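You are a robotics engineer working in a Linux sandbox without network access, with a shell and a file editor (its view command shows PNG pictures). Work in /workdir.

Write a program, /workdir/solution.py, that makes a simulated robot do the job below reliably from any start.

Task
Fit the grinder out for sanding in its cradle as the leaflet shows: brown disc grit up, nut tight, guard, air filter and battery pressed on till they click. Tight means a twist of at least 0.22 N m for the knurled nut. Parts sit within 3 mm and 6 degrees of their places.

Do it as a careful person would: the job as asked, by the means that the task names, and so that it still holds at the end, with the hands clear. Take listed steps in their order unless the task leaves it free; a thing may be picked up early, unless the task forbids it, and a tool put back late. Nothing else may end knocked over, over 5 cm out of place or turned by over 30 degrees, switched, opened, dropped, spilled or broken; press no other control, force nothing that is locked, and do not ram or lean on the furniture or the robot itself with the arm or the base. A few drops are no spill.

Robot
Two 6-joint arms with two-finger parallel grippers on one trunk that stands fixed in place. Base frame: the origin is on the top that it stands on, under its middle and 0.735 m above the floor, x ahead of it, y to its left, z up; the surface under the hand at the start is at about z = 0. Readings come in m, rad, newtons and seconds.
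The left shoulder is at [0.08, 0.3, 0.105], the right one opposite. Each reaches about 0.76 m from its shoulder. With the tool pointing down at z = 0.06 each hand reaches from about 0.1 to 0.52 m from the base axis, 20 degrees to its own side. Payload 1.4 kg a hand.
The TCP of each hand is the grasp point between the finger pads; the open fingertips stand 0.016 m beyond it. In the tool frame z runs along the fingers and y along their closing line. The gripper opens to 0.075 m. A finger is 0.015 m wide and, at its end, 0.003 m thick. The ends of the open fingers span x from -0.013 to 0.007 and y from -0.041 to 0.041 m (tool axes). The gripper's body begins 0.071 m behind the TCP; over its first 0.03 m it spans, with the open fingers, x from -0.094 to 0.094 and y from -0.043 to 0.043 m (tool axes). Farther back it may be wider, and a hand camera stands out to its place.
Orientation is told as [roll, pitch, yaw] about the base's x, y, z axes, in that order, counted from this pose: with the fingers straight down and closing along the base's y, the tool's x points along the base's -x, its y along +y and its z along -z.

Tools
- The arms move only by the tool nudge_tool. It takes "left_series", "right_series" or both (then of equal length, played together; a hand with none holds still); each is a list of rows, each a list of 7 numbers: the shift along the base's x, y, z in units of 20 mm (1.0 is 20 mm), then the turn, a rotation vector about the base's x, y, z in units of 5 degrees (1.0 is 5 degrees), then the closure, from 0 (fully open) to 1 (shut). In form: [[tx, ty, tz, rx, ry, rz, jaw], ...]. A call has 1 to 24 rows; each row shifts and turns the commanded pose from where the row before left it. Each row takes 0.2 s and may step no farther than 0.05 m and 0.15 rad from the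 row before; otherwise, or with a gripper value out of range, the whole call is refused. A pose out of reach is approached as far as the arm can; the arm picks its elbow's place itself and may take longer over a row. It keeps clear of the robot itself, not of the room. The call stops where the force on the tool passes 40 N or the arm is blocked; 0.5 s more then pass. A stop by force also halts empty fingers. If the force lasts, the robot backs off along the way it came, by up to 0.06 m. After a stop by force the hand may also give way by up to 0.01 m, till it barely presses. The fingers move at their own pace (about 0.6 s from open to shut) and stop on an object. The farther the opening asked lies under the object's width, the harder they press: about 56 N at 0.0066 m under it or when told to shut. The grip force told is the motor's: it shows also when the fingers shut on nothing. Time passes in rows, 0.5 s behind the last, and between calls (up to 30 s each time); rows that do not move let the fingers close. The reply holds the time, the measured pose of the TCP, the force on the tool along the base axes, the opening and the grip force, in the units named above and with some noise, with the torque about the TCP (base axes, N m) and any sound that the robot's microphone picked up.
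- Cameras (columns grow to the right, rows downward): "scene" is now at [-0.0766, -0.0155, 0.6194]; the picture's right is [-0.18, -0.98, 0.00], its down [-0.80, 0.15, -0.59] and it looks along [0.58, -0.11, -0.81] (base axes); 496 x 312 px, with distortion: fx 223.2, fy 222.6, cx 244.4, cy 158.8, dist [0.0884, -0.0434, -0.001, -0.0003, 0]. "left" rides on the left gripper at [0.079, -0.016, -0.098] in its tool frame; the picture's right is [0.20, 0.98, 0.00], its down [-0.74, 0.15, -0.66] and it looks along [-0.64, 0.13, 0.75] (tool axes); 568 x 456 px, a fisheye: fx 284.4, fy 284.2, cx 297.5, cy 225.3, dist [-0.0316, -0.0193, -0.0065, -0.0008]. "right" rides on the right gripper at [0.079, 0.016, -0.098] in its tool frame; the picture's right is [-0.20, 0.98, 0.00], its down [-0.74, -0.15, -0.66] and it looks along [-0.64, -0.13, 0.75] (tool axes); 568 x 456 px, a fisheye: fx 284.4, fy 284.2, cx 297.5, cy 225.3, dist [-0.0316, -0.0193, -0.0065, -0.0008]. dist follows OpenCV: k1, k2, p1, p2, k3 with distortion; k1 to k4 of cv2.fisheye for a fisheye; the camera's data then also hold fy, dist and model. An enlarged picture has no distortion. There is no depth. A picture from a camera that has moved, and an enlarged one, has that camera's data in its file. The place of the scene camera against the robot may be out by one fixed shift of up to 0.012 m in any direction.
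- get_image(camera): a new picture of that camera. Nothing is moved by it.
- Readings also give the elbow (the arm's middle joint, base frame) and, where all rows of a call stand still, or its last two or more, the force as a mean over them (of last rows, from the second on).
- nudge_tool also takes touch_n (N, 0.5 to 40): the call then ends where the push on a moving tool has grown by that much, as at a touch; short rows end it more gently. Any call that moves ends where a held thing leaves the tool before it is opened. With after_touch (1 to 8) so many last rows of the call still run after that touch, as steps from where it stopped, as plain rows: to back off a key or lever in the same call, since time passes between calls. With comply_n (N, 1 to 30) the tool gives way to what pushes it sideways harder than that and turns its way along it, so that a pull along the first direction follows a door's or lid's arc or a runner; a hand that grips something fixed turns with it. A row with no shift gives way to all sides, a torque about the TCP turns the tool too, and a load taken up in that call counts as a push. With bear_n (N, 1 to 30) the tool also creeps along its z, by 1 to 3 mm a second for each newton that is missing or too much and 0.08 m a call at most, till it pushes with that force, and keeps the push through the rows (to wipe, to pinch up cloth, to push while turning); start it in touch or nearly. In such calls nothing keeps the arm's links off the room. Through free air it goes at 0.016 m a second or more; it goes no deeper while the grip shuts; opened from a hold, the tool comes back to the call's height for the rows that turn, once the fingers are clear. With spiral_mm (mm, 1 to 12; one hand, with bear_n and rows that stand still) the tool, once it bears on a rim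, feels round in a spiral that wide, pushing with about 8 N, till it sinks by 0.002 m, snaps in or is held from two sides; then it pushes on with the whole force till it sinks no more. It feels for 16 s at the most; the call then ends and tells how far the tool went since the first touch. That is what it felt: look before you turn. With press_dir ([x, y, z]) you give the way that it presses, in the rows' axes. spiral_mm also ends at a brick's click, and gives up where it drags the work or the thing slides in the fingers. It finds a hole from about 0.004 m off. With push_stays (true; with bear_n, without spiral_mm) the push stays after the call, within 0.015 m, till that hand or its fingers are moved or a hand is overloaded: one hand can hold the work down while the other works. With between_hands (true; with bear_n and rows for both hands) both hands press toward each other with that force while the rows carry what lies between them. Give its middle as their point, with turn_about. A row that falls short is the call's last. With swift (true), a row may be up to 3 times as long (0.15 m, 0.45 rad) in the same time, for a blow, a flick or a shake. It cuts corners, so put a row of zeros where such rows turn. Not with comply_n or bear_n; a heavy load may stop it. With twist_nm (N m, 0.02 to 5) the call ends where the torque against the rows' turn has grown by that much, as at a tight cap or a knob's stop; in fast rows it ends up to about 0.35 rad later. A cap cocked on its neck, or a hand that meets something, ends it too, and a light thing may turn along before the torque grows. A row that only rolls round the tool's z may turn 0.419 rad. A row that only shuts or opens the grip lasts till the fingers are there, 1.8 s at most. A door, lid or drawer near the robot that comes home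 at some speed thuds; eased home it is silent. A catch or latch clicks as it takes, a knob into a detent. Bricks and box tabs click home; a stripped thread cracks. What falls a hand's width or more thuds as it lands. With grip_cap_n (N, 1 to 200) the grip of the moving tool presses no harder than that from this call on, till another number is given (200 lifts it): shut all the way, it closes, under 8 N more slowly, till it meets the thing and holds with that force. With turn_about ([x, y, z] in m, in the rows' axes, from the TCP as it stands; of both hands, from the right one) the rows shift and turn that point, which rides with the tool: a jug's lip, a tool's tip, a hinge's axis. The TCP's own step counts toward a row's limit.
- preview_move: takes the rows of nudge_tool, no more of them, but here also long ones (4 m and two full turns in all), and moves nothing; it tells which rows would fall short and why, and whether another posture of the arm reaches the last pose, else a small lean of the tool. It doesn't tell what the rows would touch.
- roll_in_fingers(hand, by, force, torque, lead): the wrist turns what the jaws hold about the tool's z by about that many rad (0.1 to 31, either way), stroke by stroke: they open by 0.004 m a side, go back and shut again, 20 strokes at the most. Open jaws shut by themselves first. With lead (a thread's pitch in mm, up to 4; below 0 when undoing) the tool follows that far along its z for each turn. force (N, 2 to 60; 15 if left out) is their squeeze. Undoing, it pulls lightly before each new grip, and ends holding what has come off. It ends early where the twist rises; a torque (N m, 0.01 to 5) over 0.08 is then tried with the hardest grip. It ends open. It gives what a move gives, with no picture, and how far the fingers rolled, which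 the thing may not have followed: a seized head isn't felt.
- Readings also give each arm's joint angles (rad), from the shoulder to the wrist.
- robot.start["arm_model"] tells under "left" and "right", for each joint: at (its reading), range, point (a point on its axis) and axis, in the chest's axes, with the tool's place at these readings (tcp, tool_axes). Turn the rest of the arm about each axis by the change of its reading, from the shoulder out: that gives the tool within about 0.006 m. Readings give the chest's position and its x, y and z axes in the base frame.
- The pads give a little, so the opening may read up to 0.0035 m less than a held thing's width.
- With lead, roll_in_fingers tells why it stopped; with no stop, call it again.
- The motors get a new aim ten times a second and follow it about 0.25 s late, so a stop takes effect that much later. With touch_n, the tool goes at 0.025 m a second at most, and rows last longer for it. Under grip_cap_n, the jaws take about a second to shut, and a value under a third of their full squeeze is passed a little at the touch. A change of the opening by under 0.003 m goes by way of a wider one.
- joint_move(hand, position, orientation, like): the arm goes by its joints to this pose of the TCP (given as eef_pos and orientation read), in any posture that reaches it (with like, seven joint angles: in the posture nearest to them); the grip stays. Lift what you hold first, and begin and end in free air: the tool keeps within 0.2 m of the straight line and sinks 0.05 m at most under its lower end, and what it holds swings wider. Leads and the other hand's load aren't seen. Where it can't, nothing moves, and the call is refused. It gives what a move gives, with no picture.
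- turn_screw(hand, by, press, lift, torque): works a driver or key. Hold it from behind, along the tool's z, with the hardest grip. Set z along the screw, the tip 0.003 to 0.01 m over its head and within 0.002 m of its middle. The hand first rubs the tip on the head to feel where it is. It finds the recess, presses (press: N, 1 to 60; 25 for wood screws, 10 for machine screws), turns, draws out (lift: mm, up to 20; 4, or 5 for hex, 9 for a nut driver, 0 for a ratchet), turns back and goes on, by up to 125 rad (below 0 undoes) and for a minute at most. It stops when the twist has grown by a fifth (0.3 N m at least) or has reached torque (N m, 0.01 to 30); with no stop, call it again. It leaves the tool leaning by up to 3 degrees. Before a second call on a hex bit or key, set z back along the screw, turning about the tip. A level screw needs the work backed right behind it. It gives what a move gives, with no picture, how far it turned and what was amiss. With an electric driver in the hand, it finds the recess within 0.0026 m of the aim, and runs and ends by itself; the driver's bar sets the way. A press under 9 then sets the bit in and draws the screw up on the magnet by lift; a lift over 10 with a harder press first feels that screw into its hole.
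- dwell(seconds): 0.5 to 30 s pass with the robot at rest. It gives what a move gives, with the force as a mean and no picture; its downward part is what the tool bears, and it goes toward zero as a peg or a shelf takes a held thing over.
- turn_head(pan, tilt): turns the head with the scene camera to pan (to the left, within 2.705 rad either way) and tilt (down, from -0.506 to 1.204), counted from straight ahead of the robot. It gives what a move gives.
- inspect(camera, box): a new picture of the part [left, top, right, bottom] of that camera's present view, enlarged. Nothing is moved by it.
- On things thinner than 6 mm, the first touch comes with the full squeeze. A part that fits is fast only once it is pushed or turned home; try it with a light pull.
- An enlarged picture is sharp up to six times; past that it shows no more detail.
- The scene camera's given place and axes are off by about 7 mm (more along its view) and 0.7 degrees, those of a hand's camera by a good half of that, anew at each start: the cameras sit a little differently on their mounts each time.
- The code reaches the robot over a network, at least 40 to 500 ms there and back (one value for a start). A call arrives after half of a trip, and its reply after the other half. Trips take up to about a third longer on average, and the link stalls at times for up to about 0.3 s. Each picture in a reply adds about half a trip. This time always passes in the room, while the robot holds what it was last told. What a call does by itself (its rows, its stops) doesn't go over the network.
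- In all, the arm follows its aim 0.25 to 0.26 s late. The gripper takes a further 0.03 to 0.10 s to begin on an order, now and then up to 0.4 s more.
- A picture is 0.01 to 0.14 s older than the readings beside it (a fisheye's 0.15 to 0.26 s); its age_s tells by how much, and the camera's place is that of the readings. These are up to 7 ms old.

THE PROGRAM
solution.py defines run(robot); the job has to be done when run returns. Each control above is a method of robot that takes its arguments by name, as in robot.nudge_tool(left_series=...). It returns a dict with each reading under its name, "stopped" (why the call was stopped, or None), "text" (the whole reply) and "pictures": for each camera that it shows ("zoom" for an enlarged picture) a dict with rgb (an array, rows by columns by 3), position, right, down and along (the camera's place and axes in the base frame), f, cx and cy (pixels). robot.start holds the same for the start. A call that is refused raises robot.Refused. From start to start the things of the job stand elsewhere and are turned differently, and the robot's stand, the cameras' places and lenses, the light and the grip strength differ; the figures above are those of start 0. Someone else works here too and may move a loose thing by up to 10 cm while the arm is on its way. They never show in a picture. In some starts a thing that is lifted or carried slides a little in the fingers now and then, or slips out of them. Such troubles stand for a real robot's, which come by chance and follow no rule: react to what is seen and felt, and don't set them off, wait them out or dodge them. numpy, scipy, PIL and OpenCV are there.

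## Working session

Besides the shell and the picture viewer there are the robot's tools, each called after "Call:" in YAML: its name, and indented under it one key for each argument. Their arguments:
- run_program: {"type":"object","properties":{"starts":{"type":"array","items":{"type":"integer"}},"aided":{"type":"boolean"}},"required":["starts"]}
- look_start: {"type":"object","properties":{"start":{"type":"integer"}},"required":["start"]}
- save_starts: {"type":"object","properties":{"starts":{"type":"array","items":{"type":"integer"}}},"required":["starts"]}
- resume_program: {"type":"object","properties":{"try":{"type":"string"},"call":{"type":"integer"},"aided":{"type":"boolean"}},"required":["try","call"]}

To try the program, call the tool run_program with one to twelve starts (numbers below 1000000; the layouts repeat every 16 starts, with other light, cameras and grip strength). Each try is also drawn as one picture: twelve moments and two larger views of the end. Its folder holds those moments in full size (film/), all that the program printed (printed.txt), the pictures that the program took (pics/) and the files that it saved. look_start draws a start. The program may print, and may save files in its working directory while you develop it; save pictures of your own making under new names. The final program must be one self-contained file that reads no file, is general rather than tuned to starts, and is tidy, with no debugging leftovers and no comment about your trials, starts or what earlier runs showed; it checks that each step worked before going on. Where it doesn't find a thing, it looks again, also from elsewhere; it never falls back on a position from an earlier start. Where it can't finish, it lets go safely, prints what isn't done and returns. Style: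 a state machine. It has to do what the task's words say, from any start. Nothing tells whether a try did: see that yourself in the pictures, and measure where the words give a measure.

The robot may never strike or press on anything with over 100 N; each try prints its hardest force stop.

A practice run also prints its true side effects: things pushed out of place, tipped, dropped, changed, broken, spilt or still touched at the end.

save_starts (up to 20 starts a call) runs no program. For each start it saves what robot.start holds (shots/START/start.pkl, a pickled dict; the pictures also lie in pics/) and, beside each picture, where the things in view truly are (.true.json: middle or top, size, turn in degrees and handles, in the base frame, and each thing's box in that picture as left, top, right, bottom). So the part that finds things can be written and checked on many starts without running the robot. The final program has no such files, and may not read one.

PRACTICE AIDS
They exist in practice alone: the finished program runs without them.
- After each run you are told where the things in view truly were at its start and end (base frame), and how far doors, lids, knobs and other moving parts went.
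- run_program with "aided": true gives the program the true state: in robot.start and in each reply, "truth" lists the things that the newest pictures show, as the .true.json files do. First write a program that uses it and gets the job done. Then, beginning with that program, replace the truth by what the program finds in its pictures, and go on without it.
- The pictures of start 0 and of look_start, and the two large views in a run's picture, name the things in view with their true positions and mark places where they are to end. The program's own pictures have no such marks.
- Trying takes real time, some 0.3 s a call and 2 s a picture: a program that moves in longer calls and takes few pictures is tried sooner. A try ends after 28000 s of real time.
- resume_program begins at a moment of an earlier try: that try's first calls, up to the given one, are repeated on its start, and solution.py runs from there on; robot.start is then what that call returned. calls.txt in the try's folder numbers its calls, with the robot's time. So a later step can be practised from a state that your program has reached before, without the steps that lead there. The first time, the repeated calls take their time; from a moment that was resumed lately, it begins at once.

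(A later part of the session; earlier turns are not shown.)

```bash
cd /workdir; cat src/70_eyes.py
```

```text
# ---------------------------------------------------------------------------------------------------------------------
# Looking
# ---------------------------------------------------------------------------------------------------------------------

CELL = 0.006
TABLE = np.stack(np.meshgrid(np.arange(0.0, 0.66, CELL), np.arange(-0.72, 0.66, CELL), [0.0], indexing="ij"), -1)[:, :, 0]
BENCH = (TABLE[..., 0] > 0.11) | (np.abs(np.abs(TABLE[..., 1]) - 0.3) > 0.11)
WORK_AREA = BENCH & (np.abs(TABLE[..., 0] - 0.32) < 0.26) & (np.abs(TABLE[..., 1] + 0.05) < 0.6)
STAND_TOP = 0.06
LEAFLET_WIDTH = 0.44
FAIR_FIND, SURE_FIND = 0.83, 0.95
TILE = np.array([180, 113])


@dataclass
class Kind:
    shape: Shape
    level: float = 0.0
    symmetry: int = 1
    most_lean: float = 180

    @property
    def yaws(self):
        return np.arange(0, 360 / self.symmetry, 10) * DEG if self.symmetry else np.zeros(1)

    @property
    def attitudes(self):
        """Turns that cover all the ways in which it may have come to rest after a fall."""
        if not self.symmetry:
            return np.array([turn(2, yaw) @ turn(1, lean) @ turn(2, -yaw) for lean in np.arange(0, self.most_lean + 1, 18) * DEG
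                             for yaw in np.linspace(0, 2 * np.pi, 1 + int(19 * np.sin(lean)), endpoint=False)])
        ups = [up for up in lattice(*[(-1, 0, 1)] * 3) if 0 < np.abs(up).sum() < 3 and (self.symmetry == 1 or up[:2] >= (0, 0))]
        return np.array([turn(2, yaw) @ turn(1, -np.arccos(unit(up)[2])) @ turn(2, -np.arctan2(up[1], up[0]))
                         for up in ups for yaw in np.arange(0, 360, 15) * DEG])


# In the order in which they are sought: what is found masks the places that it hides. Symmetry 0 means round.
KINDS = {
    "grinder": Kind(grinder_shape()),
    "pad": Kind(pad_shape(), STAND_TOP, 0),
    "blue disc": Kind(disc_shape("blue"), STAND_TOP, 0),
    "disc": Kind(disc_shape("brown"), STAND_TOP, 0),
    "battery": Kind(battery_shape()),
    "guard": Kind(guard_shape()),
    "filter": Kind(filter_shape(), symmetry=2),
    "nut": Kind(nut_shape(), symmetry=0),
    "flange": Kind(flange_shape(), symmetry=0, most_lean=90),
}


@dataclass
class Guess:
    """A pose that a fallen part may have, by one picture."""
    rating: float
    pose: np.ndarray
    covariance: np.ndarray
    points: np.ndarray

    @property
    def middle(self):
        return self.points.mean(0)


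def peaks_of(share, shape):
    """The points of the table at which a share stands out, the most marked first."""
    share = share - cv2.GaussianBlur(share, (0, 0), 1.2 * min(shape.reach, 0.06) / CELL)
    peaks = np.argwhere((share == cv2.dilate(share, np.ones((7, 7)))) & (share > 0.1))
    return [TABLE[i, j] for i, j in sorted(peaks, key=lambda peak: -share[tuple(peak)])]


class Eyes:
    def __init__(self, robot, world):
        self.robot, self.world = robot, world
        self.lens, self.random = {}, np.random.default_rng(0)
        self.unseen = WORK_AREA.copy()

    def mount_hand_camera(self, side, reply):
        """Takes the camera's given place on the hand and corrects it by a picture of the fingers."""
        data = reply["pictures"][side]
        self.lens[side] = Picture(side, data)
        mount = inverse(tool_reading(reply, side)) @ camera_pose(data)
        self.world.put(side + " camera", mount, spread((2.5, 2.5, 6), 0.3), side)
        self.world.observe(self.lens[side], side)

    def mount_scene_camera(self):
        self.robot.turn_head(pan=0.0, tilt=0.95)
        data = self.robot.get_image(camera="scene")["pictures"]["scene"]
        self.lens["scene"] = Picture("scene", data)
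        self.world.put("scene camera", camera_pose(data), spread((6, 6, 12), 0.6))

    def whole(self, camera):
        return Picture(camera, self.robot.get_image(camera=camera)["pictures"][camera])

    def enlarged(self, camera, box):
        return Picture(camera, self.robot.inspect(camera=camera, box=[int(v) for v in box])["pictures"]["zoom"])

    def close_up(self, camera, points):
        """A picture of these points of the room, enlarged where that can be done."""
        lens, X = self.lens[camera], carry(inverse(self.world.eye(camera)), points)
        u = lens.project(X[lens.shows(X)])
        if len(u) < 0.3 * len(X):
            return self.whole(camera)
        middle, half = (u.min(0) + u.max(0)) / 2, np.ptp(u, axis=0) / 2
        if camera == "scene":
            half = max(*((half + 5) / lens.size), 1 / 12) * lens.size
            return self.enlarged(camera, np.r_[np.maximum(middle - half, 0), np.minimum(middle + half, lens.size)])
        half = max(half.max() + 14, 48)
        corners = np.clip(middle + half * np.array(lattice((-1, 1), (-1, 1))), 0, lens.size)
        if norm(corners - lens.centre, axis=1).max() > 0.97 * lens.focal[0]:
            return self.whole(camera)
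        return self.enlarged(camera, np.r_[corners[0], corners[-1]])

    def points_of(self, name):
        return carry(self.world.pose(name), self.world.shapes[name].skin)

    def share_in_view(self, camera, points, but=()):
        view = self.world.eye(camera)
        X = carry(inverse(view), points)
        return np.mean(self.lens[camera].shows(X) & ~self.world.hider(view, but, camera)(X))

    def in_view(self, picture, points, but=()):
        view = self.world.eye(picture.camera)
        X = carry(inverse(view), points.reshape(-1, 3))
        shown = picture.shows(X)
        shown[shown] = ~self.world.hider(view, but, picture.camera)(X[shown])
        if picture.camera in SIDES:
            shown &= X[:, 1] < 0.25 * X[:, 2]
        return X.reshape(points.shape), shown.reshape(points.shape[:-1])

    def scene_survey(self, cells):
        """A sharp picture of those of these cells of the table that are now in the scene camera's view."""
        lens = self.lens["scene"]
        X, shown = self.in_view(lens, TABLE[cells])
        if shown.sum() < 60:
            return None
        u = lens.project(X[shown])
        low, high = np.maximum(u.min(0) - (15, 35), 0), np.minimum(u.max(0) + 15, lens.size)
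        counts = np.maximum(1, np.ceil((high - low - 8) / (TILE - 8))).astype(int)
        corners = [np.minimum(corner, lens.size - TILE)
                   for corner in product(*(np.linspace(a, b, n) for a, b, n in zip(low, high - TILE, counts)))]
        wanted = [corner for corner in corners if ((u > corner) & (u < corner + TILE + 15)).all(1).sum() > 10]
        return Picture.joined([self.enlarged("scene", np.r_[corner, corner + TILE]) for corner in wanted or corners])

    def as_if(self, side, joints):
        """These eyes in a world in which the arm has other joint angles."""
        twin = copy.copy(self)
        twin.world = self.world.copy()
        twin.world.joints[side] = joints - self.world.joint_error(side)
        return twin

    def viewpoints(self, planner, points, sides):
        """Sides and new arm postures from which a hand's camera shows these points, the most telling first."""
        cells, views = points[::len(points) // 200 + 1], []
        for side, target in product(sides, cells[::len(cells) // 6 + 1]):
            headings = np.arange(0, 360, 30) + self.random.uniform(0, 30)
            tools = np.array([shift(*target) @ pointing(heading * DEG, tilt * DEG) @ shift(0.02, 0, -back)
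                              for heading in headings for tilt, back in ((10, 0.15), (25, 0.18), (40, 0.21))])
            Q = joint_angles(side, tools)
            Q = Q[np.abs(Q - self.world.true_joints(side)).max(1) > 0.3]
            for q in Q[planner.clearance(side, Q, FULL_GAP, planner.obstacles()) > 0.02]:
                X, shown = self.as_if(side, q).in_view(self.lens[side], cells)
                views.append(((shown & self.sharp(self.lens[side], X)).mean(), side, q))
        return [(side, q) for share, side, q in sorted(views, key=lambda view: -view[0]) if share > 0]

    @staticmethod
    def sharp(picture, X):
        return norm(X, axis=-1) < 0.0016 * picture.focal[0]

    def colours_of(self, picture):
        X, shown = self.in_view(picture, TABLE[::3, ::3])
        return picture.colour_layers(X[shown]) if shown.any() else None

    def search(self, picture, names):
        """Looks for these things all over the picture and adds those that it finds to the world."""
        colours = self.colours_of(picture)
        if not colours:
            return
        if "leaflet" not in self.world.shapes and picture.camera == "scene":
            self.find_leaflet(picture, colours["white"])
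        for name in names:
            self.find(picture, colours, name)
        self.mark_seen(picture)

    def mark_seen(self, picture):
        X, shown = self.in_view(picture, TABLE + 0.006 * EZ)
        self.unseen &= cv2.erode((shown & self.sharp(picture, X)).astype(np.uint8), np.ones((3, 3))) == 0
        self.drop_taken_cells()

    def lose(self, name):
        """The thing is not where it was thought to be: its surroundings count as unseen again."""
        self.unseen = WORK_AREA & (norm((TABLE - self.world.pose(name)[:3, 3])[..., :2], axis=2) < 0.13)
        self.world.forget(name)

    def drop_taken_cells(self):
        """No part can have its middle right next to another thing's foot."""
        for name, shape in self.world.shapes.items():
            cells = carry(inverse(self.world.pose(name)), TABLE[self.unseen] + 0.005 * EZ)
            self.unseen[self.unseen] = shape.distance(cells, 0.02) > 0.012

    def find_leaflet(self, picture, white):
        """Its foot is the near edge of the large white patches at the back of the table."""
        X, shown = self.in_view(picture, TABLE)
        mask = (picture.value_at(white, picture.project(X)) > 0.5) & shown & (TABLE[..., 0] > 0.4)
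        _, labels, sizes, _ = cv2.connectedComponentsWithStats(mask.astype(np.uint8))
        mask &= sizes[labels, cv2.CC_STAT_AREA] > 80
        columns = np.flatnonzero(mask.any(0))
        if len(columns) < 30:
            return
        edge = TABLE[mask.argmax(0)[columns], columns]
        yaw = min(np.arange(-20, 21) * DEG, key=lambda a: np.median(
            np.abs((depth := edge @ turn(2, a)[:3, 0]) - np.percentile(depth, 30))))
        depth, across = (edge @ turn(2, yaw)[:3, :2]).T
        front = np.percentile(depth, 30)
        across = across[np.abs(depth - front) < 0.03]
        foot = turn(2, yaw) @ shift(front - CELL, (across.min() + across.max()) / 2)
        width = LEAFLET_WIDTH + abs(LEAFLET_WIDTH - np.ptp(across))
        self.world.add("leaflet", leaflet_shape(width / MM + 15), foot, spread(0.1, 0.1))

    def spots(self, picture, colours, kind):
        """The places at which the thing's colour patches, at its best yaw, stand out most."""
        shares = np.ones((len(kind.yaws), *TABLE.shape[:2]), np.float32)
        patches = [(colour, points) for colour, points, facing in kind.shape.patches if facing[2] > 0 or not facing.any()]
        for (colour, points), where_hidden in zip(patches, (0, 0.25, 0.25)):
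            share, heights = np.zeros_like(shares), (points[:, 2] / 0.015).round()
            for points_there in (points[heights == height] for height in set(heights)):
                X, shown = self.in_view(picture, TABLE + (kind.level + points_there[:, 2].mean()) * EZ)
                layer = np.where(shown & BENCH, picture.value_at(colours[colour], picture.project(X)), where_hidden)
                layer = np.pad(cv2.GaussianBlur(layer, (0, 0), 0.7), 40)
                for k, yaw in enumerate(kind.yaws):
                    for i, j in 40 + (carry(turn(2, yaw), points_there)[:, :2] / CELL).round().astype(int):
                        share[k] += layer[i:i + len(TABLE), j:j + TABLE.shape[1]] / len(points)
            shares *= (share + 0.05) ** (1 / len(patches))
        return peaks_of(shares.max(0), kind.shape)[:4 if kind.symmetry else 15]

    def blots(self, picture, colours, shape):
        """The points of the table behind patches of a shape's colours that no known thing accounts for."""
        share = np.zeros(TABLE.shape[:2], np.float32)
        for colour in {patch[0] for patch in shape.patches}:
            unlike = [name for name, known in self.world.shapes.items()
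                      if name != "leaflet" and all(patch[0] != colour for patch in known.patches)]
            X, shown = self.in_view(picture, TABLE, unlike)
            share = np.maximum(share, picture.value_at(colours[colour], picture.project(X)) * (shown & BENCH))
        return peaks_of(cv2.GaussianBlur(share, (0, 0), 0.35 * shape.reach / CELL), shape)[:4 if shape.reach > 0.04 else 8]

    @staticmethod
    def colour_shares(picture, colours, shape, T, hidden, steps):
        """For each colour patch that faces the camera, with the shape at pose T in its frame, and each shift: the share that shows."""
        shares = []
        for colour, patch, facing in shape.patches:
            if facing @ (inverse(T)[:3, 3] - patch[0]) >= -0.001:
                patch = patch[~hidden(carry(T, patch))]
                X = carry(T, patch + steps[:, None])
                shares.append(picture.value_at(colours[colour], picture.project(X)).sum(1) / max(1, len(patch)))
        return np.array(shares or [0 * steps[:, 0]])

    def lays(self, picture, colours, shape, poses, reach):
        """Shifts each of the poses across the table to where it best explains colours and edges; returns the best."""
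        view = self.world.eye(picture.camera)
        hidden = self.world.hider(view, own=picture.camera)
        grid = np.array(lattice(*[np.linspace(-reach, reach, 15)] * 2, [0.0]))
        scores, poses = np.zeros(len(poses)), np.array(poses)
        for k, T in enumerate(poses):
            u, normals, rates = picture.edges_of(shape, inverse(view) @ T, hidden, most=120)
            if len(u) < 25:
                continue
            blur, steps = 2.5 if reach / 7 * norm(rates[:, :, :2], axis=1).mean() < 5 else 4.0, grid @ T[:3, :3]
            edges = picture.edge_match(u + np.einsum("nai,ki->kna", rates[:, :, :3], steps), normals, blur)
            shares = self.colour_shares(picture, colours, shape, inverse(view) @ T, hidden, steps)
            score = np.where(shares[0] > 0.3, edges + 0.3 * shares[0] + 0.15 * shares[1:].sum(0), 0)
            scores[k], poses[k] = score.max(), T @ shift(*steps[score.argmax()])
        alike = np.einsum("aij,bij->ab", poses[:, :3, :3], poses[:, :3, :3]) > 1 + 2 * np.cos(25 * DEG)
        peaks = (scores >= (alike * scores).max(1)) & (scores > 0.75 * scores.max())
        return [(scores[k], poses[k]) for k in np.argsort(-scores) if peaks[k]]

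    def rate(self, world, picture, colours, name):
        """Fits a thing of that world to the picture and tells how well it fits; zero if it does not."""
        shape, fit = world.shapes[name], world.observe(picture, name)
        T = world.relative(name, picture.camera + " camera")[0]
        whole = picture.edges_of(shape, T, lambda X: np.zeros(len(X), bool))[0]
        hidden = world.hider(world.eye(picture.camera), (name,), picture.camera)
        shares = self.colour_shares(picture, colours, shape, T, hidden, np.zeros((1, 3)))[:, 0]
        if fit.quality < GOOD_FIT or fit.count < max(30, 0.45 * len(whole)) or shares[0] < 0.3:
            return 0.0
        return fit.quality + 0.3 * shares.mean()

    def fallen_poses(self, camera, kind, spot):
        """Sets of poses on the line of sight to a spot: on the table, and on the first thing that this line meets."""
        eye, shape = self.world.eye(camera)[:3, 3], kind.shape
        line = spot + np.outer(np.arange(0, 0.18, 0.004), (eye - spot) / eye[2])
        met = line[room_at(line, self.world.placed()) < 0, 2]
        turns = kind.attitudes @ shift(*-shape.middle)
        heights = -carry(turns, shape.skin)[..., 2].min(1)
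        return [[shift(*spot + (eye - spot) / eye[2] * max(height, ground + heights.min())) @ T for T, height in zip(turns, heights)]
                for ground in {0.0, *met[met > 0.02][-1:]}]

    def guesses(self, picture, colours, name):
        kind, guesses = KINDS[name], []
        lays = [lay for spot in self.blots(picture, colours, kind.shape) for poses in self.fallen_poses(picture.camera, kind, spot)
                for lay in self.lays(picture, colours, kind.shape, poses, 0.021)[:8]]
        for _, T in sorted(lays, key=lambda lay: -lay[0])[:16]:
            world = self.world.copy()
            for turns in (14, 6):
                world.put_guessed(picture.camera, name, kind.shape, T, turns)
                rating, T = self.rate(world, picture, colours, name), world.pose(name)
            if rating > FAIR_FIND:
                guesses.append(Guess(rating, T, world.covariance[world.slot[name], world.slot[name]], carry(T, kind.shape.skin)))
        return sorted(guesses, key=lambda guess: -guess.rating)

    def confirm(self, picture, colours, name, guesses):
        """Adds the part to the world if one of the guesses from another picture fits this one too; tells whether one does."""
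        shape, others = KINDS[name].shape, self.world.placed()

        def rated(world, guess):
            world.add(name, shape, guess.pose, 2 * guess.covariance + spread(1, 1))
            rating, skin = self.rate(world, picture, colours, name), carry(world.pose(name), shape.skin)
            from_touch = abs(min(room_at(skin, others).min(), skin[:, 2].min()))
            return rating - 15 * max(0, from_touch - 0.005)

        ratings = [rated(self.world.copy(), guess) for guess in guesses]
        if max(ratings, default=0) > FAIR_FIND:
            rated(self.world, max(zip(ratings, guesses), key=lambda pair: 2 * pair[0] + pair[1].rating)[1])
            self.world.rest_if_flat(name)
        return name in self.world.shapes

    def find(self, picture, colours, name):
        world, kind, best = self.world, KINDS[name], (0.0, None)
        world.forget(name)
        for spot in self.spots(picture, colours, kind):
            if best[0] < SURE_FIND:
                for _, T in self.lays(picture, colours, kind.shape, shift(*spot[:2], kind.level) @ turn(2, kind.yaws), 0.014)[:3]:
                    twin = world.copy()
                    twin.put_seen(picture.camera, name, kind.shape, T)
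                    best = max(best, (self.rate(twin, picture, colours, name), T), key=lambda pair: pair[0])
        if best[0] < FAIR_FIND:
            return
        world.put_seen(picture.camera, name, kind.shape, best[1])
        world.observe(picture, name)
        if name == "grinder":
            world.loosen(name, spread((0, 0, 0.2), (0.7, 0.2, 0)))
            world.add("cradle", cradle_shape(), np.eye(4), spread((6, 1.5, 0.3), (0.5, 0.3, 0.6)), name)
            world.observe(picture, "cradle")
            world.attach("cradle", None)
        elif kind.level:
            world.add(name + " stand", stand_shape(), shift(z=-kind.level), spread((1, 1, 0.1), 0.1), name)
            world.attach(name + " stand", None)
```

```bash
cd /workdir; sed -n 322,372p src/90_job.py; cat src/40_world.py
```

```text
        return self.look_ahead

    def look_ahead(self):
        """A flange that has to be dragged clear is dragged at once, before the guard narrows the room."""
        takes = {"grinder", "flange"} <= set(self.world.shapes) and self.chooser.best_takes("flange", True, [])
        if takes and takes[0].slide is not None:
            self.to_do.insert(0, "flange")
        return self.find

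    def find(self):
        """A part that has not been handled most likely stands upright; else it may lie anyhow, or even on its seat."""
        for name in ("grinder", self.name):
            unseen = self.eyes.unseen.copy()
            if name in self.world.shapes or (not (self.handled and name == self.name) and self.hunt([name])):
                continue
            self.eyes.unseen = unseen
            if name != self.name or not self.seek_fallen():
                self.eyes.unseen = WORK_AREA.copy()
                raise Setback(f"the {name} was not found")
        off, top = self.off_seat(), self.part.release - self.part.seat[2] if self.name == "nut" else 0
        if norm(off[:2]) > 0.003 or off[2] > top + 0.003 or lean_of(self.on_grinder()) > 8 * DEG or (self.part.clicks and not self.arms.clicks):
            return self.approach
        self.world.attach(self.name, "grinder")
        return self.reach_nut if self.name == "nut" else self.verify

    def approach(self):
        world, name = self.world, self.name
        takes = self.chooser.best_takes(name, self.shifts < 2 and not KINDS[name].level, self.tried)
        takes = [take for take in takes if take.direct or self.shifts < MOST_SHIFTS][:16]
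        for take in sorted(takes, key=lambda take: -take.score - 0.6 * min(self.share_shown(take), 0.4)):
            lookout = near_as_can(take.side, shift(z=0.02) @ take.tool(world.pose(name), HOVER))
            if self.try_travel(take.side, lookout, take.grip.opening):
                self.takes[take.side] = take
                break
        else:
            self.eyes.lose(name)
            raise Setback(f"the {self.part.title} cannot be gripped where it lies")
        picture = self.eyes.whole(self.side)
        self.look_about(picture)
        self.look_at_rest(picture, GOOD_FIT)
        return self.go_on if name in self.to_do[1:] and (self.take.slide is None or self.shifts > 3) else self.close_in

    def close_in(self):
        world, name, side, take = self.world, self.name, self.side, self.take
        self.tried.append(take)
        past = 0 if take.grip.on_rim or self.holder in SIDES else -0.003
        way = [take.tool(world.pose(name), back) for back in (0.05, LEAST_HOVER)]
        self.arms.follow(side, [near_as_can(side, way[0]), joint_angles(side, way[1])], STEADY)
        self.look_at_rest(self.eyes.close_up(side, self.eyes.points_of(name)), FAIR_FIT)
        way = np.array([take.tool(world.pose(name), back) for back in (0.026, 0.018, 0.009, past)])
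        self.arms.home_in(side, way[0], way[1, :3, 3] - way[0, :3, 3])
# ---------------------------------------------------------------------------------------------------------------------
# What is known about the room: a Kalman filter over the things' poses and the errors of the arms and cameras
# ---------------------------------------------------------------------------------------------------------------------

JOINT_OFFSET = np.array([19, 10, 10, 36, 26, 50]) * 1e-3
JOINT_SLACK = np.array([3.0, 2.0, 2.0, 3.5, 3.5, 3.5]) * 1e-3
FAIR_FIT, GOOD_FIT, SURE_FIT = 0.42, 0.55, 0.74


def spread(shifts, turns):
    """The covariance of a twist, from its deviations in mm and in degrees."""
    return np.diag(np.r_[np.broadcast_to(shifts, 3) * MM, np.broadcast_to(turns, 3) * DEG] ** 2)


class World:
    """Each unknown is a pose against its parent, or a set of six joint errors. The hands are frames too."""

    def __init__(self):
        self.value, self.parent, self.slot, self.shapes = {}, {}, {}, {}
        self.covariance = np.zeros((0, 0))
        self.joints, self.gap = {}, {}
        for side in SIDES:
            self.put(side + " offset", np.zeros(6), np.diag(JOINT_OFFSET ** 2))
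            self.put(side + " slack", np.zeros(6), np.diag(JOINT_SLACK ** 2))

    def copy(self):
        twin = copy.copy(self)
        twin.__dict__ = {name: value.copy() for name, value in vars(self).items()}
        return twin

    def put(self, name, value, covariance, parent=None):
        if name not in self.slot:
            self.slot[name] = slice(len(self.covariance), len(self.covariance) + 6)
            self.covariance = np.pad(self.covariance, (0, 6))
        k = self.slot[name]
        self.value[name], self.parent[name] = value, parent
        self.covariance[k, :] = self.covariance[:, k] = 0
        self.covariance[k, k] = covariance

    def add(self, name, shape, T, covariance, parent=None):
        self.put(name, T, covariance, parent)
        self.shapes[name] = shape

    def put_seen(self, camera, name, shape, T):
        """Adds a thing that lies at rest where the camera shows it; its place shares the camera's error."""
        self.add(name, shape, inverse(self.eye(camera)) @ T, spread((8, 8, 20), 5), camera + " camera")
        self.attach(name, None)
        self.rest(name, T)

    def put_guessed(self, camera, name, shape, T, turns):
        """Adds a thing that may lie or lean anyhow; one picture tells little about its distance."""
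        ray, about_middle = unit(carry(inverse(T), self.eye(camera)[None, :3, 3])[0] - shape.middle), adjoint(shift(*shape.middle))
        covariance = spread(3, turns) + np.pad(np.outer(ray, ray) * 0.025 ** 2, (0, 3))
        self.add(name, shape, T, about_middle @ covariance @ about_middle.T)

    def rest(self, name, T):
        """Takes in that the thing has the height and the lean of pose T."""
        now, H = self.relative(name, None)
        H = np.kron(np.eye(2), now[:3, :3]) @ H
        flat = np.diag(np.r_[0, 0, 1 / (0.2 * MM), 1 / (0.15 * DEG), 1 / (0.15 * DEG), 0] ** 2)
        lean = np.cross(now[:3, :3] @ T[2, :3], EZ)
        self.update(H, flat, flat @ np.r_[T[:3, 3] - now[:3, 3], lean])

    def rest_if_flat(self, name):
        """The same for a thing that seems to lie with one of its sides on the table."""
        T = self.pose(name)
        up = T[:3, :3] @ T[2, :3].round()
        flat = T @ from_twist(np.r_[0, 0, 0, np.cross(up, EZ) @ T[:3, :3]])
        lowest = carry(flat, np.vstack(self.shapes[name].solids))[:, 2].min()
        if norm(up - EZ) < (0.07 if self.shapes[name].reach < 0.04 else 0.045) and lowest < 0.006:
            self.rest(name, shift(z=-lowest) @ flat)

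    def placed(self, but=()):
        """The shapes and poses of the things that do not ride in a hand."""
        return [(shape, self.pose(name)) for name, shape in self.shapes.items() if name not in but and self.parent[name] not in SIDES]

    def held_by(self, side):
        return next((name for name in self.shapes if self.parent[name] == side), None)

    def forget(self, name):
        self.shapes.pop(name, None)

    def loosen(self, name, covariance):
        self.covariance[self.slot[name], self.slot[name]] += covariance

    def read_arm(self, side, joints, gap):
        """Takes new readings; the slack in the joints is drawn anew the farther they have gone."""
        moved = np.abs(joints - self.joints.get(side, joints))
        keep, k = np.exp(-moved.sum() / 1.5 - np.minimum(moved, 0.01) * 20), self.slot[side + " slack"]
        self.value[side + " slack"] = self.value[side + " slack"] * keep
        self.covariance[k, :] *= keep[:, None]
        self.covariance[:, k] *= keep
        self.covariance[k, k] += np.diag((1 - keep ** 2) * JOINT_SLACK ** 2)
        self.joints[side], self.gap[side] = joints, gap

    def joint_error(self, side):
        return self.value[side + " offset"] + self.value[side + " slack"]

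    def true_joints(self, side):
        return self.joints[side] + self.joint_error(side)

    def frame(self, name):
        """A frame's pose, and the rates of its twist about the base frame's origin by all unknowns."""
        J = np.zeros((6, len(self.covariance)))
        if name is None:
            return np.eye(4), J
        if name in SIDES:
            q = self.true_joints(name)
            J[:, self.slot[name + " offset"]] = J[:, self.slot[name + " slack"]] = joint_twists(name, q)
            return tool_pose(name, q), J
        T, J = self.frame(self.parent[name])
        T = T @ self.value[name]
        J[:, self.slot[name]] = adjoint(T)
        return T, J

    def pose(self, name):
        return self.frame(name)[0]

    def relative(self, name, base):
        """The pose of one frame in another, and the rates of its own twist."""
        (T, J), (B, K) = self.frame(name), self.frame(base)
        return inverse(B) @ T, adjoint(inverse(T)) @ (J - K)

    def attach(self, name, parent):
        """From now on the thing moves with this parent."""
        T, H = self.relative(name, parent)
        change = np.eye(len(self.covariance))
        change[self.slot[name]] = H
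        self.value[name], self.parent[name], self.covariance = T, parent, change @ self.covariance @ change.T

    def update(self, H, information, pull):
        gain = self.covariance @ H.T @ np.linalg.inv(np.eye(6) + information @ H @ self.covariance @ H.T)
        step = gain @ pull
        self.covariance -= gain @ information @ H @ self.covariance
        self.covariance = (self.covariance + self.covariance.T) / 2
        for name, k in self.slot.items():
            value = self.value[name]
            self.value[name] = value + step[k] if value.ndim == 1 else value @ from_twist(step[k])

    def shape(self, name):
        return hand_shape(round(self.gap[name] / MM * 5) / 5) if name in SIDES else self.shapes[name]

    def balls(self, side):
        """The balls that cover an arm and its camera."""
        camera = hand_balls(side, 0)[-8:]
        return np.vstack([arm_balls(side, self.true_joints(side)), np.c_[carry(self.pose(side), camera[:, :3]), camera[:, 3]]])

    def hider(self, view, but=(), own=None):
        """A test for points in the frame of a camera at pose view: which are hidden by the things or the robot."""
        frames = [(self.shape(name), inverse(self.pose(name)) @ view)
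                  for name in (*SIDES, *self.shapes) if name not in but]
        balls = np.vstack([self.balls(side) for side in SIDES if side != own])
        centres, radii = carry(inverse(view), balls[:, :3]), balls[:, 3]

        def hidden(X):
            along = unit(X) @ centres.T
            crossed = ((centres ** 2).sum(1) - along ** 2 < radii ** 2) & (along > 0) & (along < norm(X, axis=1)[:, None])
            result = crossed.any(1)
            for shape, T in frames:
                result[~result] = shape.hides(T[:3, 3], carry(T, X[~result]))
            return result

        return hidden

    def eye(self, camera):
        return self.pose(camera + " camera")

    def fit(self, picture, name):
        T, H = self.relative(name, picture.camera + " camera")
        hidden = self.hider(self.eye(picture.camera), (name,), picture.camera)
        return fit_edges(picture, self.shape(name), T, H @ self.covariance @ H.T + spread(0.05, 0.02), hidden), H

    def take_bearings(self, picture, names, seed):
        """Where a camera's pose is vague, several things together tell it more surely than one."""
        camera, edges = picture.camera + " camera", []
        for name in names:
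            T, hidden = self.relative(name, camera)[0], self.hider(self.pose(camera), (name,), picture.camera)
            u, normals, rates = picture.edges_of(self.shapes[name], T, hidden)
            edges.append((u, normals, -rates @ adjoint(inverse(T))))
        u, normals, rates = map(np.concatenate, zip(*edges))
        H = self.relative(camera, names[0])[1]
        if len(u) > 60 and pixel_spread(rates, H @ self.covariance @ H.T) > 4:
            J = np.einsum("na,nai->ni", normals, rates)
            information = 0.4 * J.T @ J / len(u)
            self.update(H, information, information @ rough_fit(picture, u, normals, rates, H @ self.covariance @ H.T, seed))

    def observe_all(self, picture, names):
        """Learns from several standing things, if on the whole they fit the picture; tells whether they do."""
        for seed in range(3):
            twin = self.copy()
            twin.take_bearings(picture, names, seed)
            fits = [twin.observe(picture, name, GOOD_FIT) for name in names]
            if sum(fit.count for fit in fits if fit.quality >= GOOD_FIT) > 0.5 * sum(fit.count for fit in fits):
                self.__dict__ = vars(twin)
                return True
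        return False

    def observe(self, picture, name, needed=FAIR_FIT):
        """Fits one thing, or a hand's fingers, to the picture and learns from that if the fit is good enough."""
        fit, H = self.fit(picture, name)
        if fit.quality >= needed:
            self.update(H, fit.information, fit.pull)
        return fit

    def track(self, picture, name, upsets, needed=FAIR_FIT):
        """Like observe, for a thing that may have been shifted; upsets are covariances, from the least on."""
        fits = []
        for upset in upsets:
            twin = self.copy()
            twin.loosen(name, upset)
            fits.append(twin.fit(picture, name))
            if fits[0][0].quality > SURE_FIT:
                break
        best = max(fit.quality for fit, _ in fits)
        (fit, H), upset = next(pair for pair in zip(fits, upsets) if pair[0][0].quality >= best - 0.04)
        if fit.quality >= needed:
            self.loosen(name, upset)
            self.update(H, fit.information, fit.pull)
        return fit
```

```bash
cd /workdir; cat src/50_planner.py src/60_arms.py
```

```text
# ---------------------------------------------------------------------------------------------------------------------
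# Clearance and routes. Joint angles here are the true ones.
# ---------------------------------------------------------------------------------------------------------------------

PARK = np.array([-0.5, -0.1, 1.1, 1.2, np.pi / 2, 0.0])
JOINT_REACH = np.array([0.5, 0.5, 0.45, 0.25, 0.2, 0.12])
ROUTE_CLEARANCE, AMPLE_CLEARANCE = 0.025, 0.018
CRUISING_HEIGHT = 0.14
FINGER_WEIGHT = 2.5
LEAST_ROOM, AMPLE_ROOM = 0.07, 0.2


def bounds_shape():
    """The far end and the sides of the bench, which the arms keep out of."""
    s = Shape()
    s.block((615, -900, 0), (900, 900, 200))
    s.block((730, -900, 0), (900, 900, 900))
    for side in (-1, 1):
        s.block((-300, side * 790, 0), (900, side * 900, 900))
    return s.finish()


FIXTURES = [(pillar_shape(62, 700), np.eye(4)), (bounds_shape(), np.eye(4)),
            *((arm_foot_shape(), shift(*base_of(side)[:2])) for side in SIDES)]


def other(side):
    return "left" if side == "right" else "right"


def dense(points, step=0.008):
    """The joint path through these points, cut so fine that no part of the arm goes much more than a step."""
    path = [points[0]]
        count = max(1, int(np.ceil(norm((b - a) * JOINT_REACH) / step)))
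        path += list(np.linspace(a, b, count + 1)[1:])


def near_as_can(side, T):
    """The joint angles for a tool pose, drawn in where it is too far and tilted outward where it is too high."""
    outward, steps = unit((T[:3, 3] - base_of(side)) * (1, 1, 0)), np.array(sorted(lattice(range(20), range(16)), key=sum))
    poses = np.tile(T, (len(steps), 1, 1))
    poses[:, :3, 3] -= 0.006 * steps[:, :1] * outward
    poses[:, :3, :3] = Rotation.from_rotvec(3 * DEG * steps[:, 1:] * np.cross(outward, EZ)).as_matrix() @ T[:3, :3]
    Q, low, high = joint_angles(side, poses), JOINT_LOW + LEAST_ROOM + 0.02, JOINT_HIGH - LEAST_ROOM - 0.02
    return np.clip(Q[np.argmax((Q[:, 2] > 0.56) & (Q[:, 3] < high[3]))], low, high)


def ball_gaps(centres, radii, balls):
    return (norm(centres[:, :, None] - balls[..., None, :, :3], axis=-1) - radii[:, None] - balls[..., None, :, 3]).min((1, 2))


class Planner:
    def __init__(self, world):
        self.world = world

    def obstacles(self, but=()):
        return FIXTURES + self.world.placed(but)

    def load(self, side):
        """The points of what this hand holds, in the tool frame."""
        name = self.world.held_by(side)
        return carry(self.world.value[name], self.world.shapes[name].skin) if name else None

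    def far_arm(self, side):
        """The other arm as balls and shapes. Unless it holds something, it is taken to be parked."""
        world, far = self.world, other(side)
        name = world.held_by(far)
        if name:
            return world.balls(far), [(world.shape(thing), world.pose(thing)) for thing in (far, name)]
        hand = np.r_[carry(tool_pose(far, PARK), np.array([[0, 0, -0.07]]))[0], 0.12]
        return np.vstack([arm_balls(far, PARK), hand]), []

    @staticmethod
    def distance(X, radii, obstacles, close=False):
        """The least distance of each set of balls. In close work, that of the fingers counts several times."""
        fine = close & (radii == 0)
        distance = X[..., 2] + 0.01 * fine
        for shape, T in obstacles:
            near = norm(X - carry(T, shape.middle[None]), axis=-1) < shape.reach + radii + ROUTE_CLEARANCE
            matters = np.broadcast_to(radii + ROUTE_CLEARANCE, near.shape)[near]
            distance[near] = np.minimum(distance[near], shape.distance(carry(inverse(T), X[near]), matters))
        return ((distance - radii) * np.where(fine, FINGER_WEIGHT, 1)).min(-1)

    @staticmethod
    def edge_distance(tools, gap, obstacles, wanted, matters):
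        """The hand's distance from the things' edges, which may be thin enough to pass between its points."""
        distance, tools = np.ones(len(tools)), tools[wanted]
        edges = np.vstack([carry(T, shape.P) for shape, T in obstacles])
        edges = edges[norm(edges[:, None] - tools[::20, :3, 3], axis=2).min(1, initial=1) < 0.14]
        X = (edges - tools[:, None, :3, 3]) @ tools[:, :3, :3]
        distance[wanted] = hand_shape(round(gap / MM)).distance(X, matters).min(1, initial=1)
        return distance

    def clearance(self, side, Q, gap, obstacles, load=None, close=False):
        """For each set of joint angles, the arm's least distance from everything; -1 where it is out of reach."""
        result = np.full(len(Q), -1.0)
        reached = np.flatnonzero(joint_room(Q) > LEAST_ROOM)
        hand, (far_arm, far_shapes) = hand_balls(side, round(gap / MM)), self.far_arm(side)
        obstacles = obstacles + far_shapes
        for part in np.split(reached, range(300, len(reached), 300)) if len(reached) else ():
            frames = link_frames(side, Q[part])
            groups = {link: carry(frames[link], balls[:, :3]) for link, balls in {**LINK_BALLS, 6: hand}.items()}
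            X = np.concatenate([groups[link] for link in (2, 3, 4, 6)], 1)
            radii = np.concatenate([LINK_BALLS[2], LINK_BALLS[3], LINK_BALLS[4], hand])[:, 3]
            least = np.minimum(self.distance(X, radii, obstacles, close), ball_gaps(X[:, ::2], radii[::2], far_arm))
            own = np.concatenate([np.insert(groups[link], 3, LINK_BALLS[link][:, 3], 2) for link in (1, 2)], 1)
            least = np.minimum(least, ball_gaps(groups[6][:, ::-7], hand[::-7, 3], own) + 0.012)
            weight, wanted = (FINGER_WEIGHT, least > 0) if close else (1, (least > 0) & (least < ROUTE_CLEARANCE))
            if wanted.any():
                least = np.minimum(least, weight * self.edge_distance(frames[6], gap, obstacles, wanted, AMPLE_CLEARANCE / weight))
            if load is not None:
                least = np.minimum(least, self.distance(carry(frames[6], load), np.zeros(len(load)), obstacles, close))
            result[part] = np.minimum(least, ROUTE_CLEARANCE)
        return result

    def ease(self, side, tools, gaps, obstacles):
        """For each row of tool poses, from 0 (cannot be passed through) to 1 (with room to spare everywhere)."""
        Q = joint_angles(side, tools)
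        gaps = np.broadcast_to(gaps, Q.shape[:2])
        ease = np.clip((joint_room(Q).min(1) - LEAST_ROOM) / AMPLE_ROOM, 0, 1)
        for k, gap in product(range(Q.shape[1]), np.unique(gaps)):
            rows = (ease > 0) & (gaps[:, k] == gap)
            clearance = self.clearance(side, Q[rows, k], gap, obstacles, close=True)
            ease[rows] = np.clip(clearance / AMPLE_CLEARANCE, 0, ease[rows])
        return ease

    def route(self, side, goal, gap):
        """A clear joint path to the goal, or None."""
        start, obstacles, load = self.world.true_joints(side), self.obstacles(), self.load(side)
        start = np.clip(start, JOINT_LOW + LEAST_ROOM + 0.01, JOINT_HIGH - LEAST_ROOM - 0.01)
        ends = np.array([start, goal])
        at_ends = self.clearance(side, ends, gap, obstacles, load)
        if at_ends[1] < 0.002:
            return None

        def is_clear(points, share):
            path = dense(points, 0.012)
            tips = tool_pose(side, path)[:, :3, 3]
            funnels = tips[[0, -1], 2] + 1.5 * norm(tips[:, None, :2] - tips[[0, -1], :2], axis=2) - 0.015
            if (tips[:, 2] < np.minimum(funnels.min(1), CRUISING_HEIGHT)).any():
                return False
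            from_ends = norm((path[:, None] - ends) * JOINT_REACH, axis=2)
            needed = np.minimum((at_ends + 0.15 * from_ends).min(1), ROUTE_CLEARANCE - 0.002)
            needed -= 0.0015 + (1 - share) * np.abs(needed)
            return all((self.clearance(side, path[k::4], gap, obstacles, load) >= needed[k::4]).all() for k in (2, 0, 1, 3))

        def raised(q, by):
            upright = near_as_can(side, shift(z=by) @ tool_pose(side, q))
            return upright if joint_room(upright) > LEAST_ROOM else q - 2.2 * by * np.eye(6)[1]

        def length(points):
            return norm(np.diff(points, axis=0) * JOINT_REACH, axis=1).sum()

        ups, downs = ([raised(q, by) for by in (0.0, 0.03, 0.06, 0.1, 0.15, 0.2)] for q in ends)
        ways = [[start, up, down, goal] for up, down in product(ups, downs)]
        ways += [[start, up, np.r_[start[0], PARK[1:]], np.r_[goal[0], PARK[1:]], down, goal]
                 for up, down in product(ups[:4], downs[:4])]
        backs = [near_as_can(side, tool_pose(side, start) @ shift(z=-by)) for by in (0.025, 0.05)]
        ways += [[start, back, raised(back, by), down, goal] for back, by, down in product(backs, (0.06, 0.12, 0.18), downs[:3])]
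        ways += [[start, ups[1], (start + goal + PARK) / 3 + detour, downs[1], goal]
                 for detour in np.random.default_rng(0).normal(0, 0.4, (40, 6))]
        ways = sorted(product(map(np.array, ways), (1, 0.6)), key=lambda way: length(way[0]) - 0.6 * way[1])
        return next((dense(way) for way, share in ways if is_clear(way, share)), None)

    def legs(self, side, path, gap):
        """Cuts a path into its tight beginning, its roomy middle and its tight end."""
        roomy = np.flatnonzero(self.clearance(side, path, gap, self.obstacles(), self.load(side)) > AMPLE_CLEARANCE)
        first, last = roomy[[0, -1]] if len(roomy) > 4 else (0, 0)
        return np.split(path[1:], (first, len(path) if last == len(path) - 1 else max(first, last - 2)))


# ---------------------------------------------------------------------------------------------------------------------
# Moving the arms
# ---------------------------------------------------------------------------------------------------------------------

STIFFNESS = np.array([60, 60, 60, 30, 8, 8])
LEAST_MOTION = np.array([8, 10, 12, 16, 16, 20]) * 1e-3
SWINGING, BRISK, STEADY, SLOW = 0.045, 0.035, 0.012, 0.004
MOST_MISS, MOST_FRICTION = 0.05, 20


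class Setback(Exception):
    """A step did not go as planned."""


def friction(q):
    """By how much each joint trails its aim as it goes; the shoulder does so the more, the more it bears."""
    return np.array([7, max(9, 16 + 19 * np.sin(q[1])), 17.5, 17.5, 14.5, 13.5]) * 1e-3


def yielding(side, q, point):
    """By how much the joints' aims have to lead for each newton that is to push down through a point."""
    return -np.r_[EZ, np.cross(point, EZ)] @ joint_twists(side, q) / STIFFNESS


class Arms:
    """Each joint trails its aim by its friction, against its way of going, and by a sag that is measured on the go."""

    def __init__(self, robot, world):
        self.robot, self.world = robot, world
        self.read(robot.start)
        self.aim = {side: tool_reading(robot.start, side) for side in SIDES}
        self.opening = dict(world.gap)
        self.going = {side: np.zeros(6) for side in SIDES}
        self.sag = {side: np.zeros(6) for side in SIDES}
        self.clicks, self.strayed = 0, set()

    def read(self, reply):
        self.reply = reply
        for side in SIDES:
            told, exact = np.delete(reply[side + "_joint angles"], 2), joint_angles(side, tool_reading(reply, side))
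            self.world.read_arm(side, exact if np.allclose(told, exact, atol=0.05) else told, reply[side + "_finger_gap"])

    def row(self, side, aim, opening):
        turned = Rotation.from_matrix(aim[:3, :3] @ self.aim[side][:3, :3].T).as_rotvec()
        moved, self.aim[side] = aim[:3, 3] - self.aim[side][:3, 3], aim
        self.opening[side] = opening
        return [*map(float, moved / 0.02), *map(float, turned / (5 * DEG)), float(np.clip(1 - opening / FULL_GAP, 0, 1))]

    def play(self, side, aims, openings=None, **options):
        """Sends the aims as rows; tells why the call was stopped, if it was."""
        openings = np.broadcast_to(self.opening[side] if openings is None else openings, len(aims))
        for first in range(0, len(aims), 24):
            before, rows = self.aim[side], [self.row(side, *pair) for pair in list(zip(aims, openings))[first:first + 24]]
            try:
                self.read(self.robot.nudge_tool(**{side + "_series": rows}, **options))
            except self.robot.Refused as refusal:
                self.aim[side] = before
                raise Setback(f"a move was refused ({refusal})") from refusal
            self.clicks += any(sound in self.reply["text"] for sound in ("click", "snap"))
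            if self.reply["stopped"] or "out of reach" in self.reply["text"]:
                self.aim[side], self.going[side] = tool_reading(self.reply, side), np.zeros(6)
                self.strayed.add(side)
                if self.reply["stopped"] or first + 24 < len(aims):
                    return self.reply["stopped"] or "out of reach"
        return None

    def aims_for(self, side, points, pace, push=0.0):
        """Aims that lead the arm along a true joint path, easing in and out, while the tool pushes down."""
        path = dense(np.asarray(points), 0.002) - self.world.joint_error(side)
        tools = tool_pose(side, path)
        turned = Rotation.from_matrix(tools[1:, :3, :3] @ np.swapaxes(tools[:-1, :3, :3], 1, 2)).magnitude()
        rows = np.maximum(norm(np.diff(path, axis=0) * JOINT_REACH, axis=1) / pace, turned / min(3 * pace + 0.005, 0.135))
        rows = np.r_[0, np.cumsum(np.maximum(rows, norm(np.diff(tools[:, :3, 3], axis=0), axis=1) / pace))]
        count = int(np.ceil(rows[-1])) + 2
        speeds = np.minimum(1, np.minimum((np.arange(count) + 1) / 2, (count - np.arange(count)) / 3))
        marks = np.cumsum(speeds) / speeds.sum() * rows[-1]
        aims, turning_point = [], path[0]
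        for q in np.array([np.interp(marks, rows, joint) for joint in path.T]).T:
            moves = np.abs(q - turning_point) > 0.0015
            self.going[side] = np.where(moves, np.sign(q - turning_point), self.going[side])
            turning_point = np.where(moves, q, turning_point)
            lead = self.sag[side] + friction(q) * self.going[side] + push * yielding(side, q, tool_pose(side, q)[:3, 3])
            aim = tool_pose(side, np.clip(q + lead, JOINT_LOW + 0.01, JOINT_HIGH - 0.01))
            last = aims[-1] if aims else self.aim[side]
            step = to_twist(inverse(last) @ aim)
            parts = int(max(norm(step[:3]) / 0.047, norm(step[3:]) / 0.143)) + 1
            aims += [between(last, aim, (k + 1) / parts) for k in range(parts)]
        return aims

    def measure_sag(self, side, weights):
        q = self.world.joints[side]
        sag = joint_angles(side, self.aim[side]) - q - friction(q) * self.going[side]
        self.sag[side] = self.sag[side] + weights * np.abs(self.going[side]) * np.nan_to_num(sag - self.sag[side])

    def follow(self, side, points, pace=BRISK, opening=None, free=True, push=0.0, **options):
        """Follows a true joint path from where the arm is. After a free move the sag is measured anew,
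        unless the arm has been held up: then it goes back the way it came."""
        if not np.isfinite(points).all():
            raise Setback("a pose is out of reach")
        points = np.array([self.world.true_joints(side), *points])
        aims = self.aims_for(side, points, pace, push)
        stopped = self.play(side, aims, opening, **options)
        if stopped or not free:
            return stopped
        miss = norm((self.world.pose(side) - tool_pose(side, points[-1]))[:3, 3])
        if miss > MOST_MISS or norm(self.reply[side + "_force"]) > MOST_FRICTION:
            if side not in self.strayed:
                self.play(side, self.aims_for(side, points[:-14:-1], STEADY))
            raise Setback("the arm met something")
        self.measure_sag(side, np.ptp(points, axis=0) > 0.6 * LEAST_MOTION)
        return None

    def straight(self, side, start, goal):
        """The true joint path along the straight way between two tool poses."""
        step = to_twist(inverse(start) @ goal)
        count = int(max(norm(step[:3]) / 0.01, norm(step[3:]) / 0.05)) + 1
        return joint_angles(side, np.array([between(start, goal, (k + 1) / count) for k in range(count)]))

    def glide(self, side, goal, pace=STEADY, **options):
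        return self.follow(side, self.straight(side, self.world.pose(side), goal), pace, **options)

    def run_up(self, side, goal, way):
        """The joint angles from which every joint has a definite way to go as the tool comes along this vector."""
        end = joint_angles(side, goal)
        motion = end - joint_angles(side, shift(*-way) @ goal)
        direction = np.where(np.abs(motion) > 0.002, np.sign(motion), np.where(self.going[side] < 0, -1, 1))
        return end - direction * np.maximum(np.abs(motion), LEAST_MOTION)

    def settle(self, side, goal, way=-0.008 * EZ):
        """Comes to a pose exactly. Friction bars small corrections, so it backs off and comes in again."""
        start, end = self.run_up(side, goal, way), joint_angles(side, goal)
        before = self.world.true_joints(side)
        aims = self.aims_for(side, [before, start], STEADY) + self.aims_for(side, [start, end], SLOW)
        if self.play(side, aims):
            raise Setback("the hand was stopped")
        self.measure_sag(side, 0.7)

    def home_in(self, side, goal, way=-0.008 * EZ):
        for tolerance in (0.002, 0.002, 0.003, 0.0045):
            self.settle(side, goal, way)
            if norm((self.world.pose(side) - goal)[:3, 3]) < tolerance:
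                return
        raise Setback("the hand does not get to its place")

    def renew_aim(self, side):
        """A stop leaves the robot with an aim that is not known exactly; in free air, this gives it a known one.
        An arm that has got into an odd posture is parked."""
        if side in self.strayed:
            q = self.world.joints[side]
            q = q if np.allclose(joint_angles(side, tool_pose(side, q)), q, atol=0.01) else PARK
            aim = tool_pose(side, q)
            angles = Rotation.from_matrix((aim @ FINGERS_DOWN)[:3, :3]).as_euler("xyz")
            with suppress(self.robot.Refused):
                self.read(self.robot.joint_move(hand=side, position=aim[:3, 3].tolist(), orientation=angles.tolist(), like=np.insert(q, 2, 0).tolist()))
                self.aim[side], self.going[side] = aim, np.zeros(6)
                self.strayed.remove(side)

    def bear(self, side, aim, point, forces):
        """From an aim on, pushes down through a point with one of the forces in each row."""
        leads = np.outer(forces, yielding(side, self.world.true_joints(side), point))
        return self.play(side, tool_pose(side, joint_angles(side, aim) + leads))

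    def jaws(self, side, opening, **options):
        return self.play(side, [self.aim[side]], opening, **options)
```

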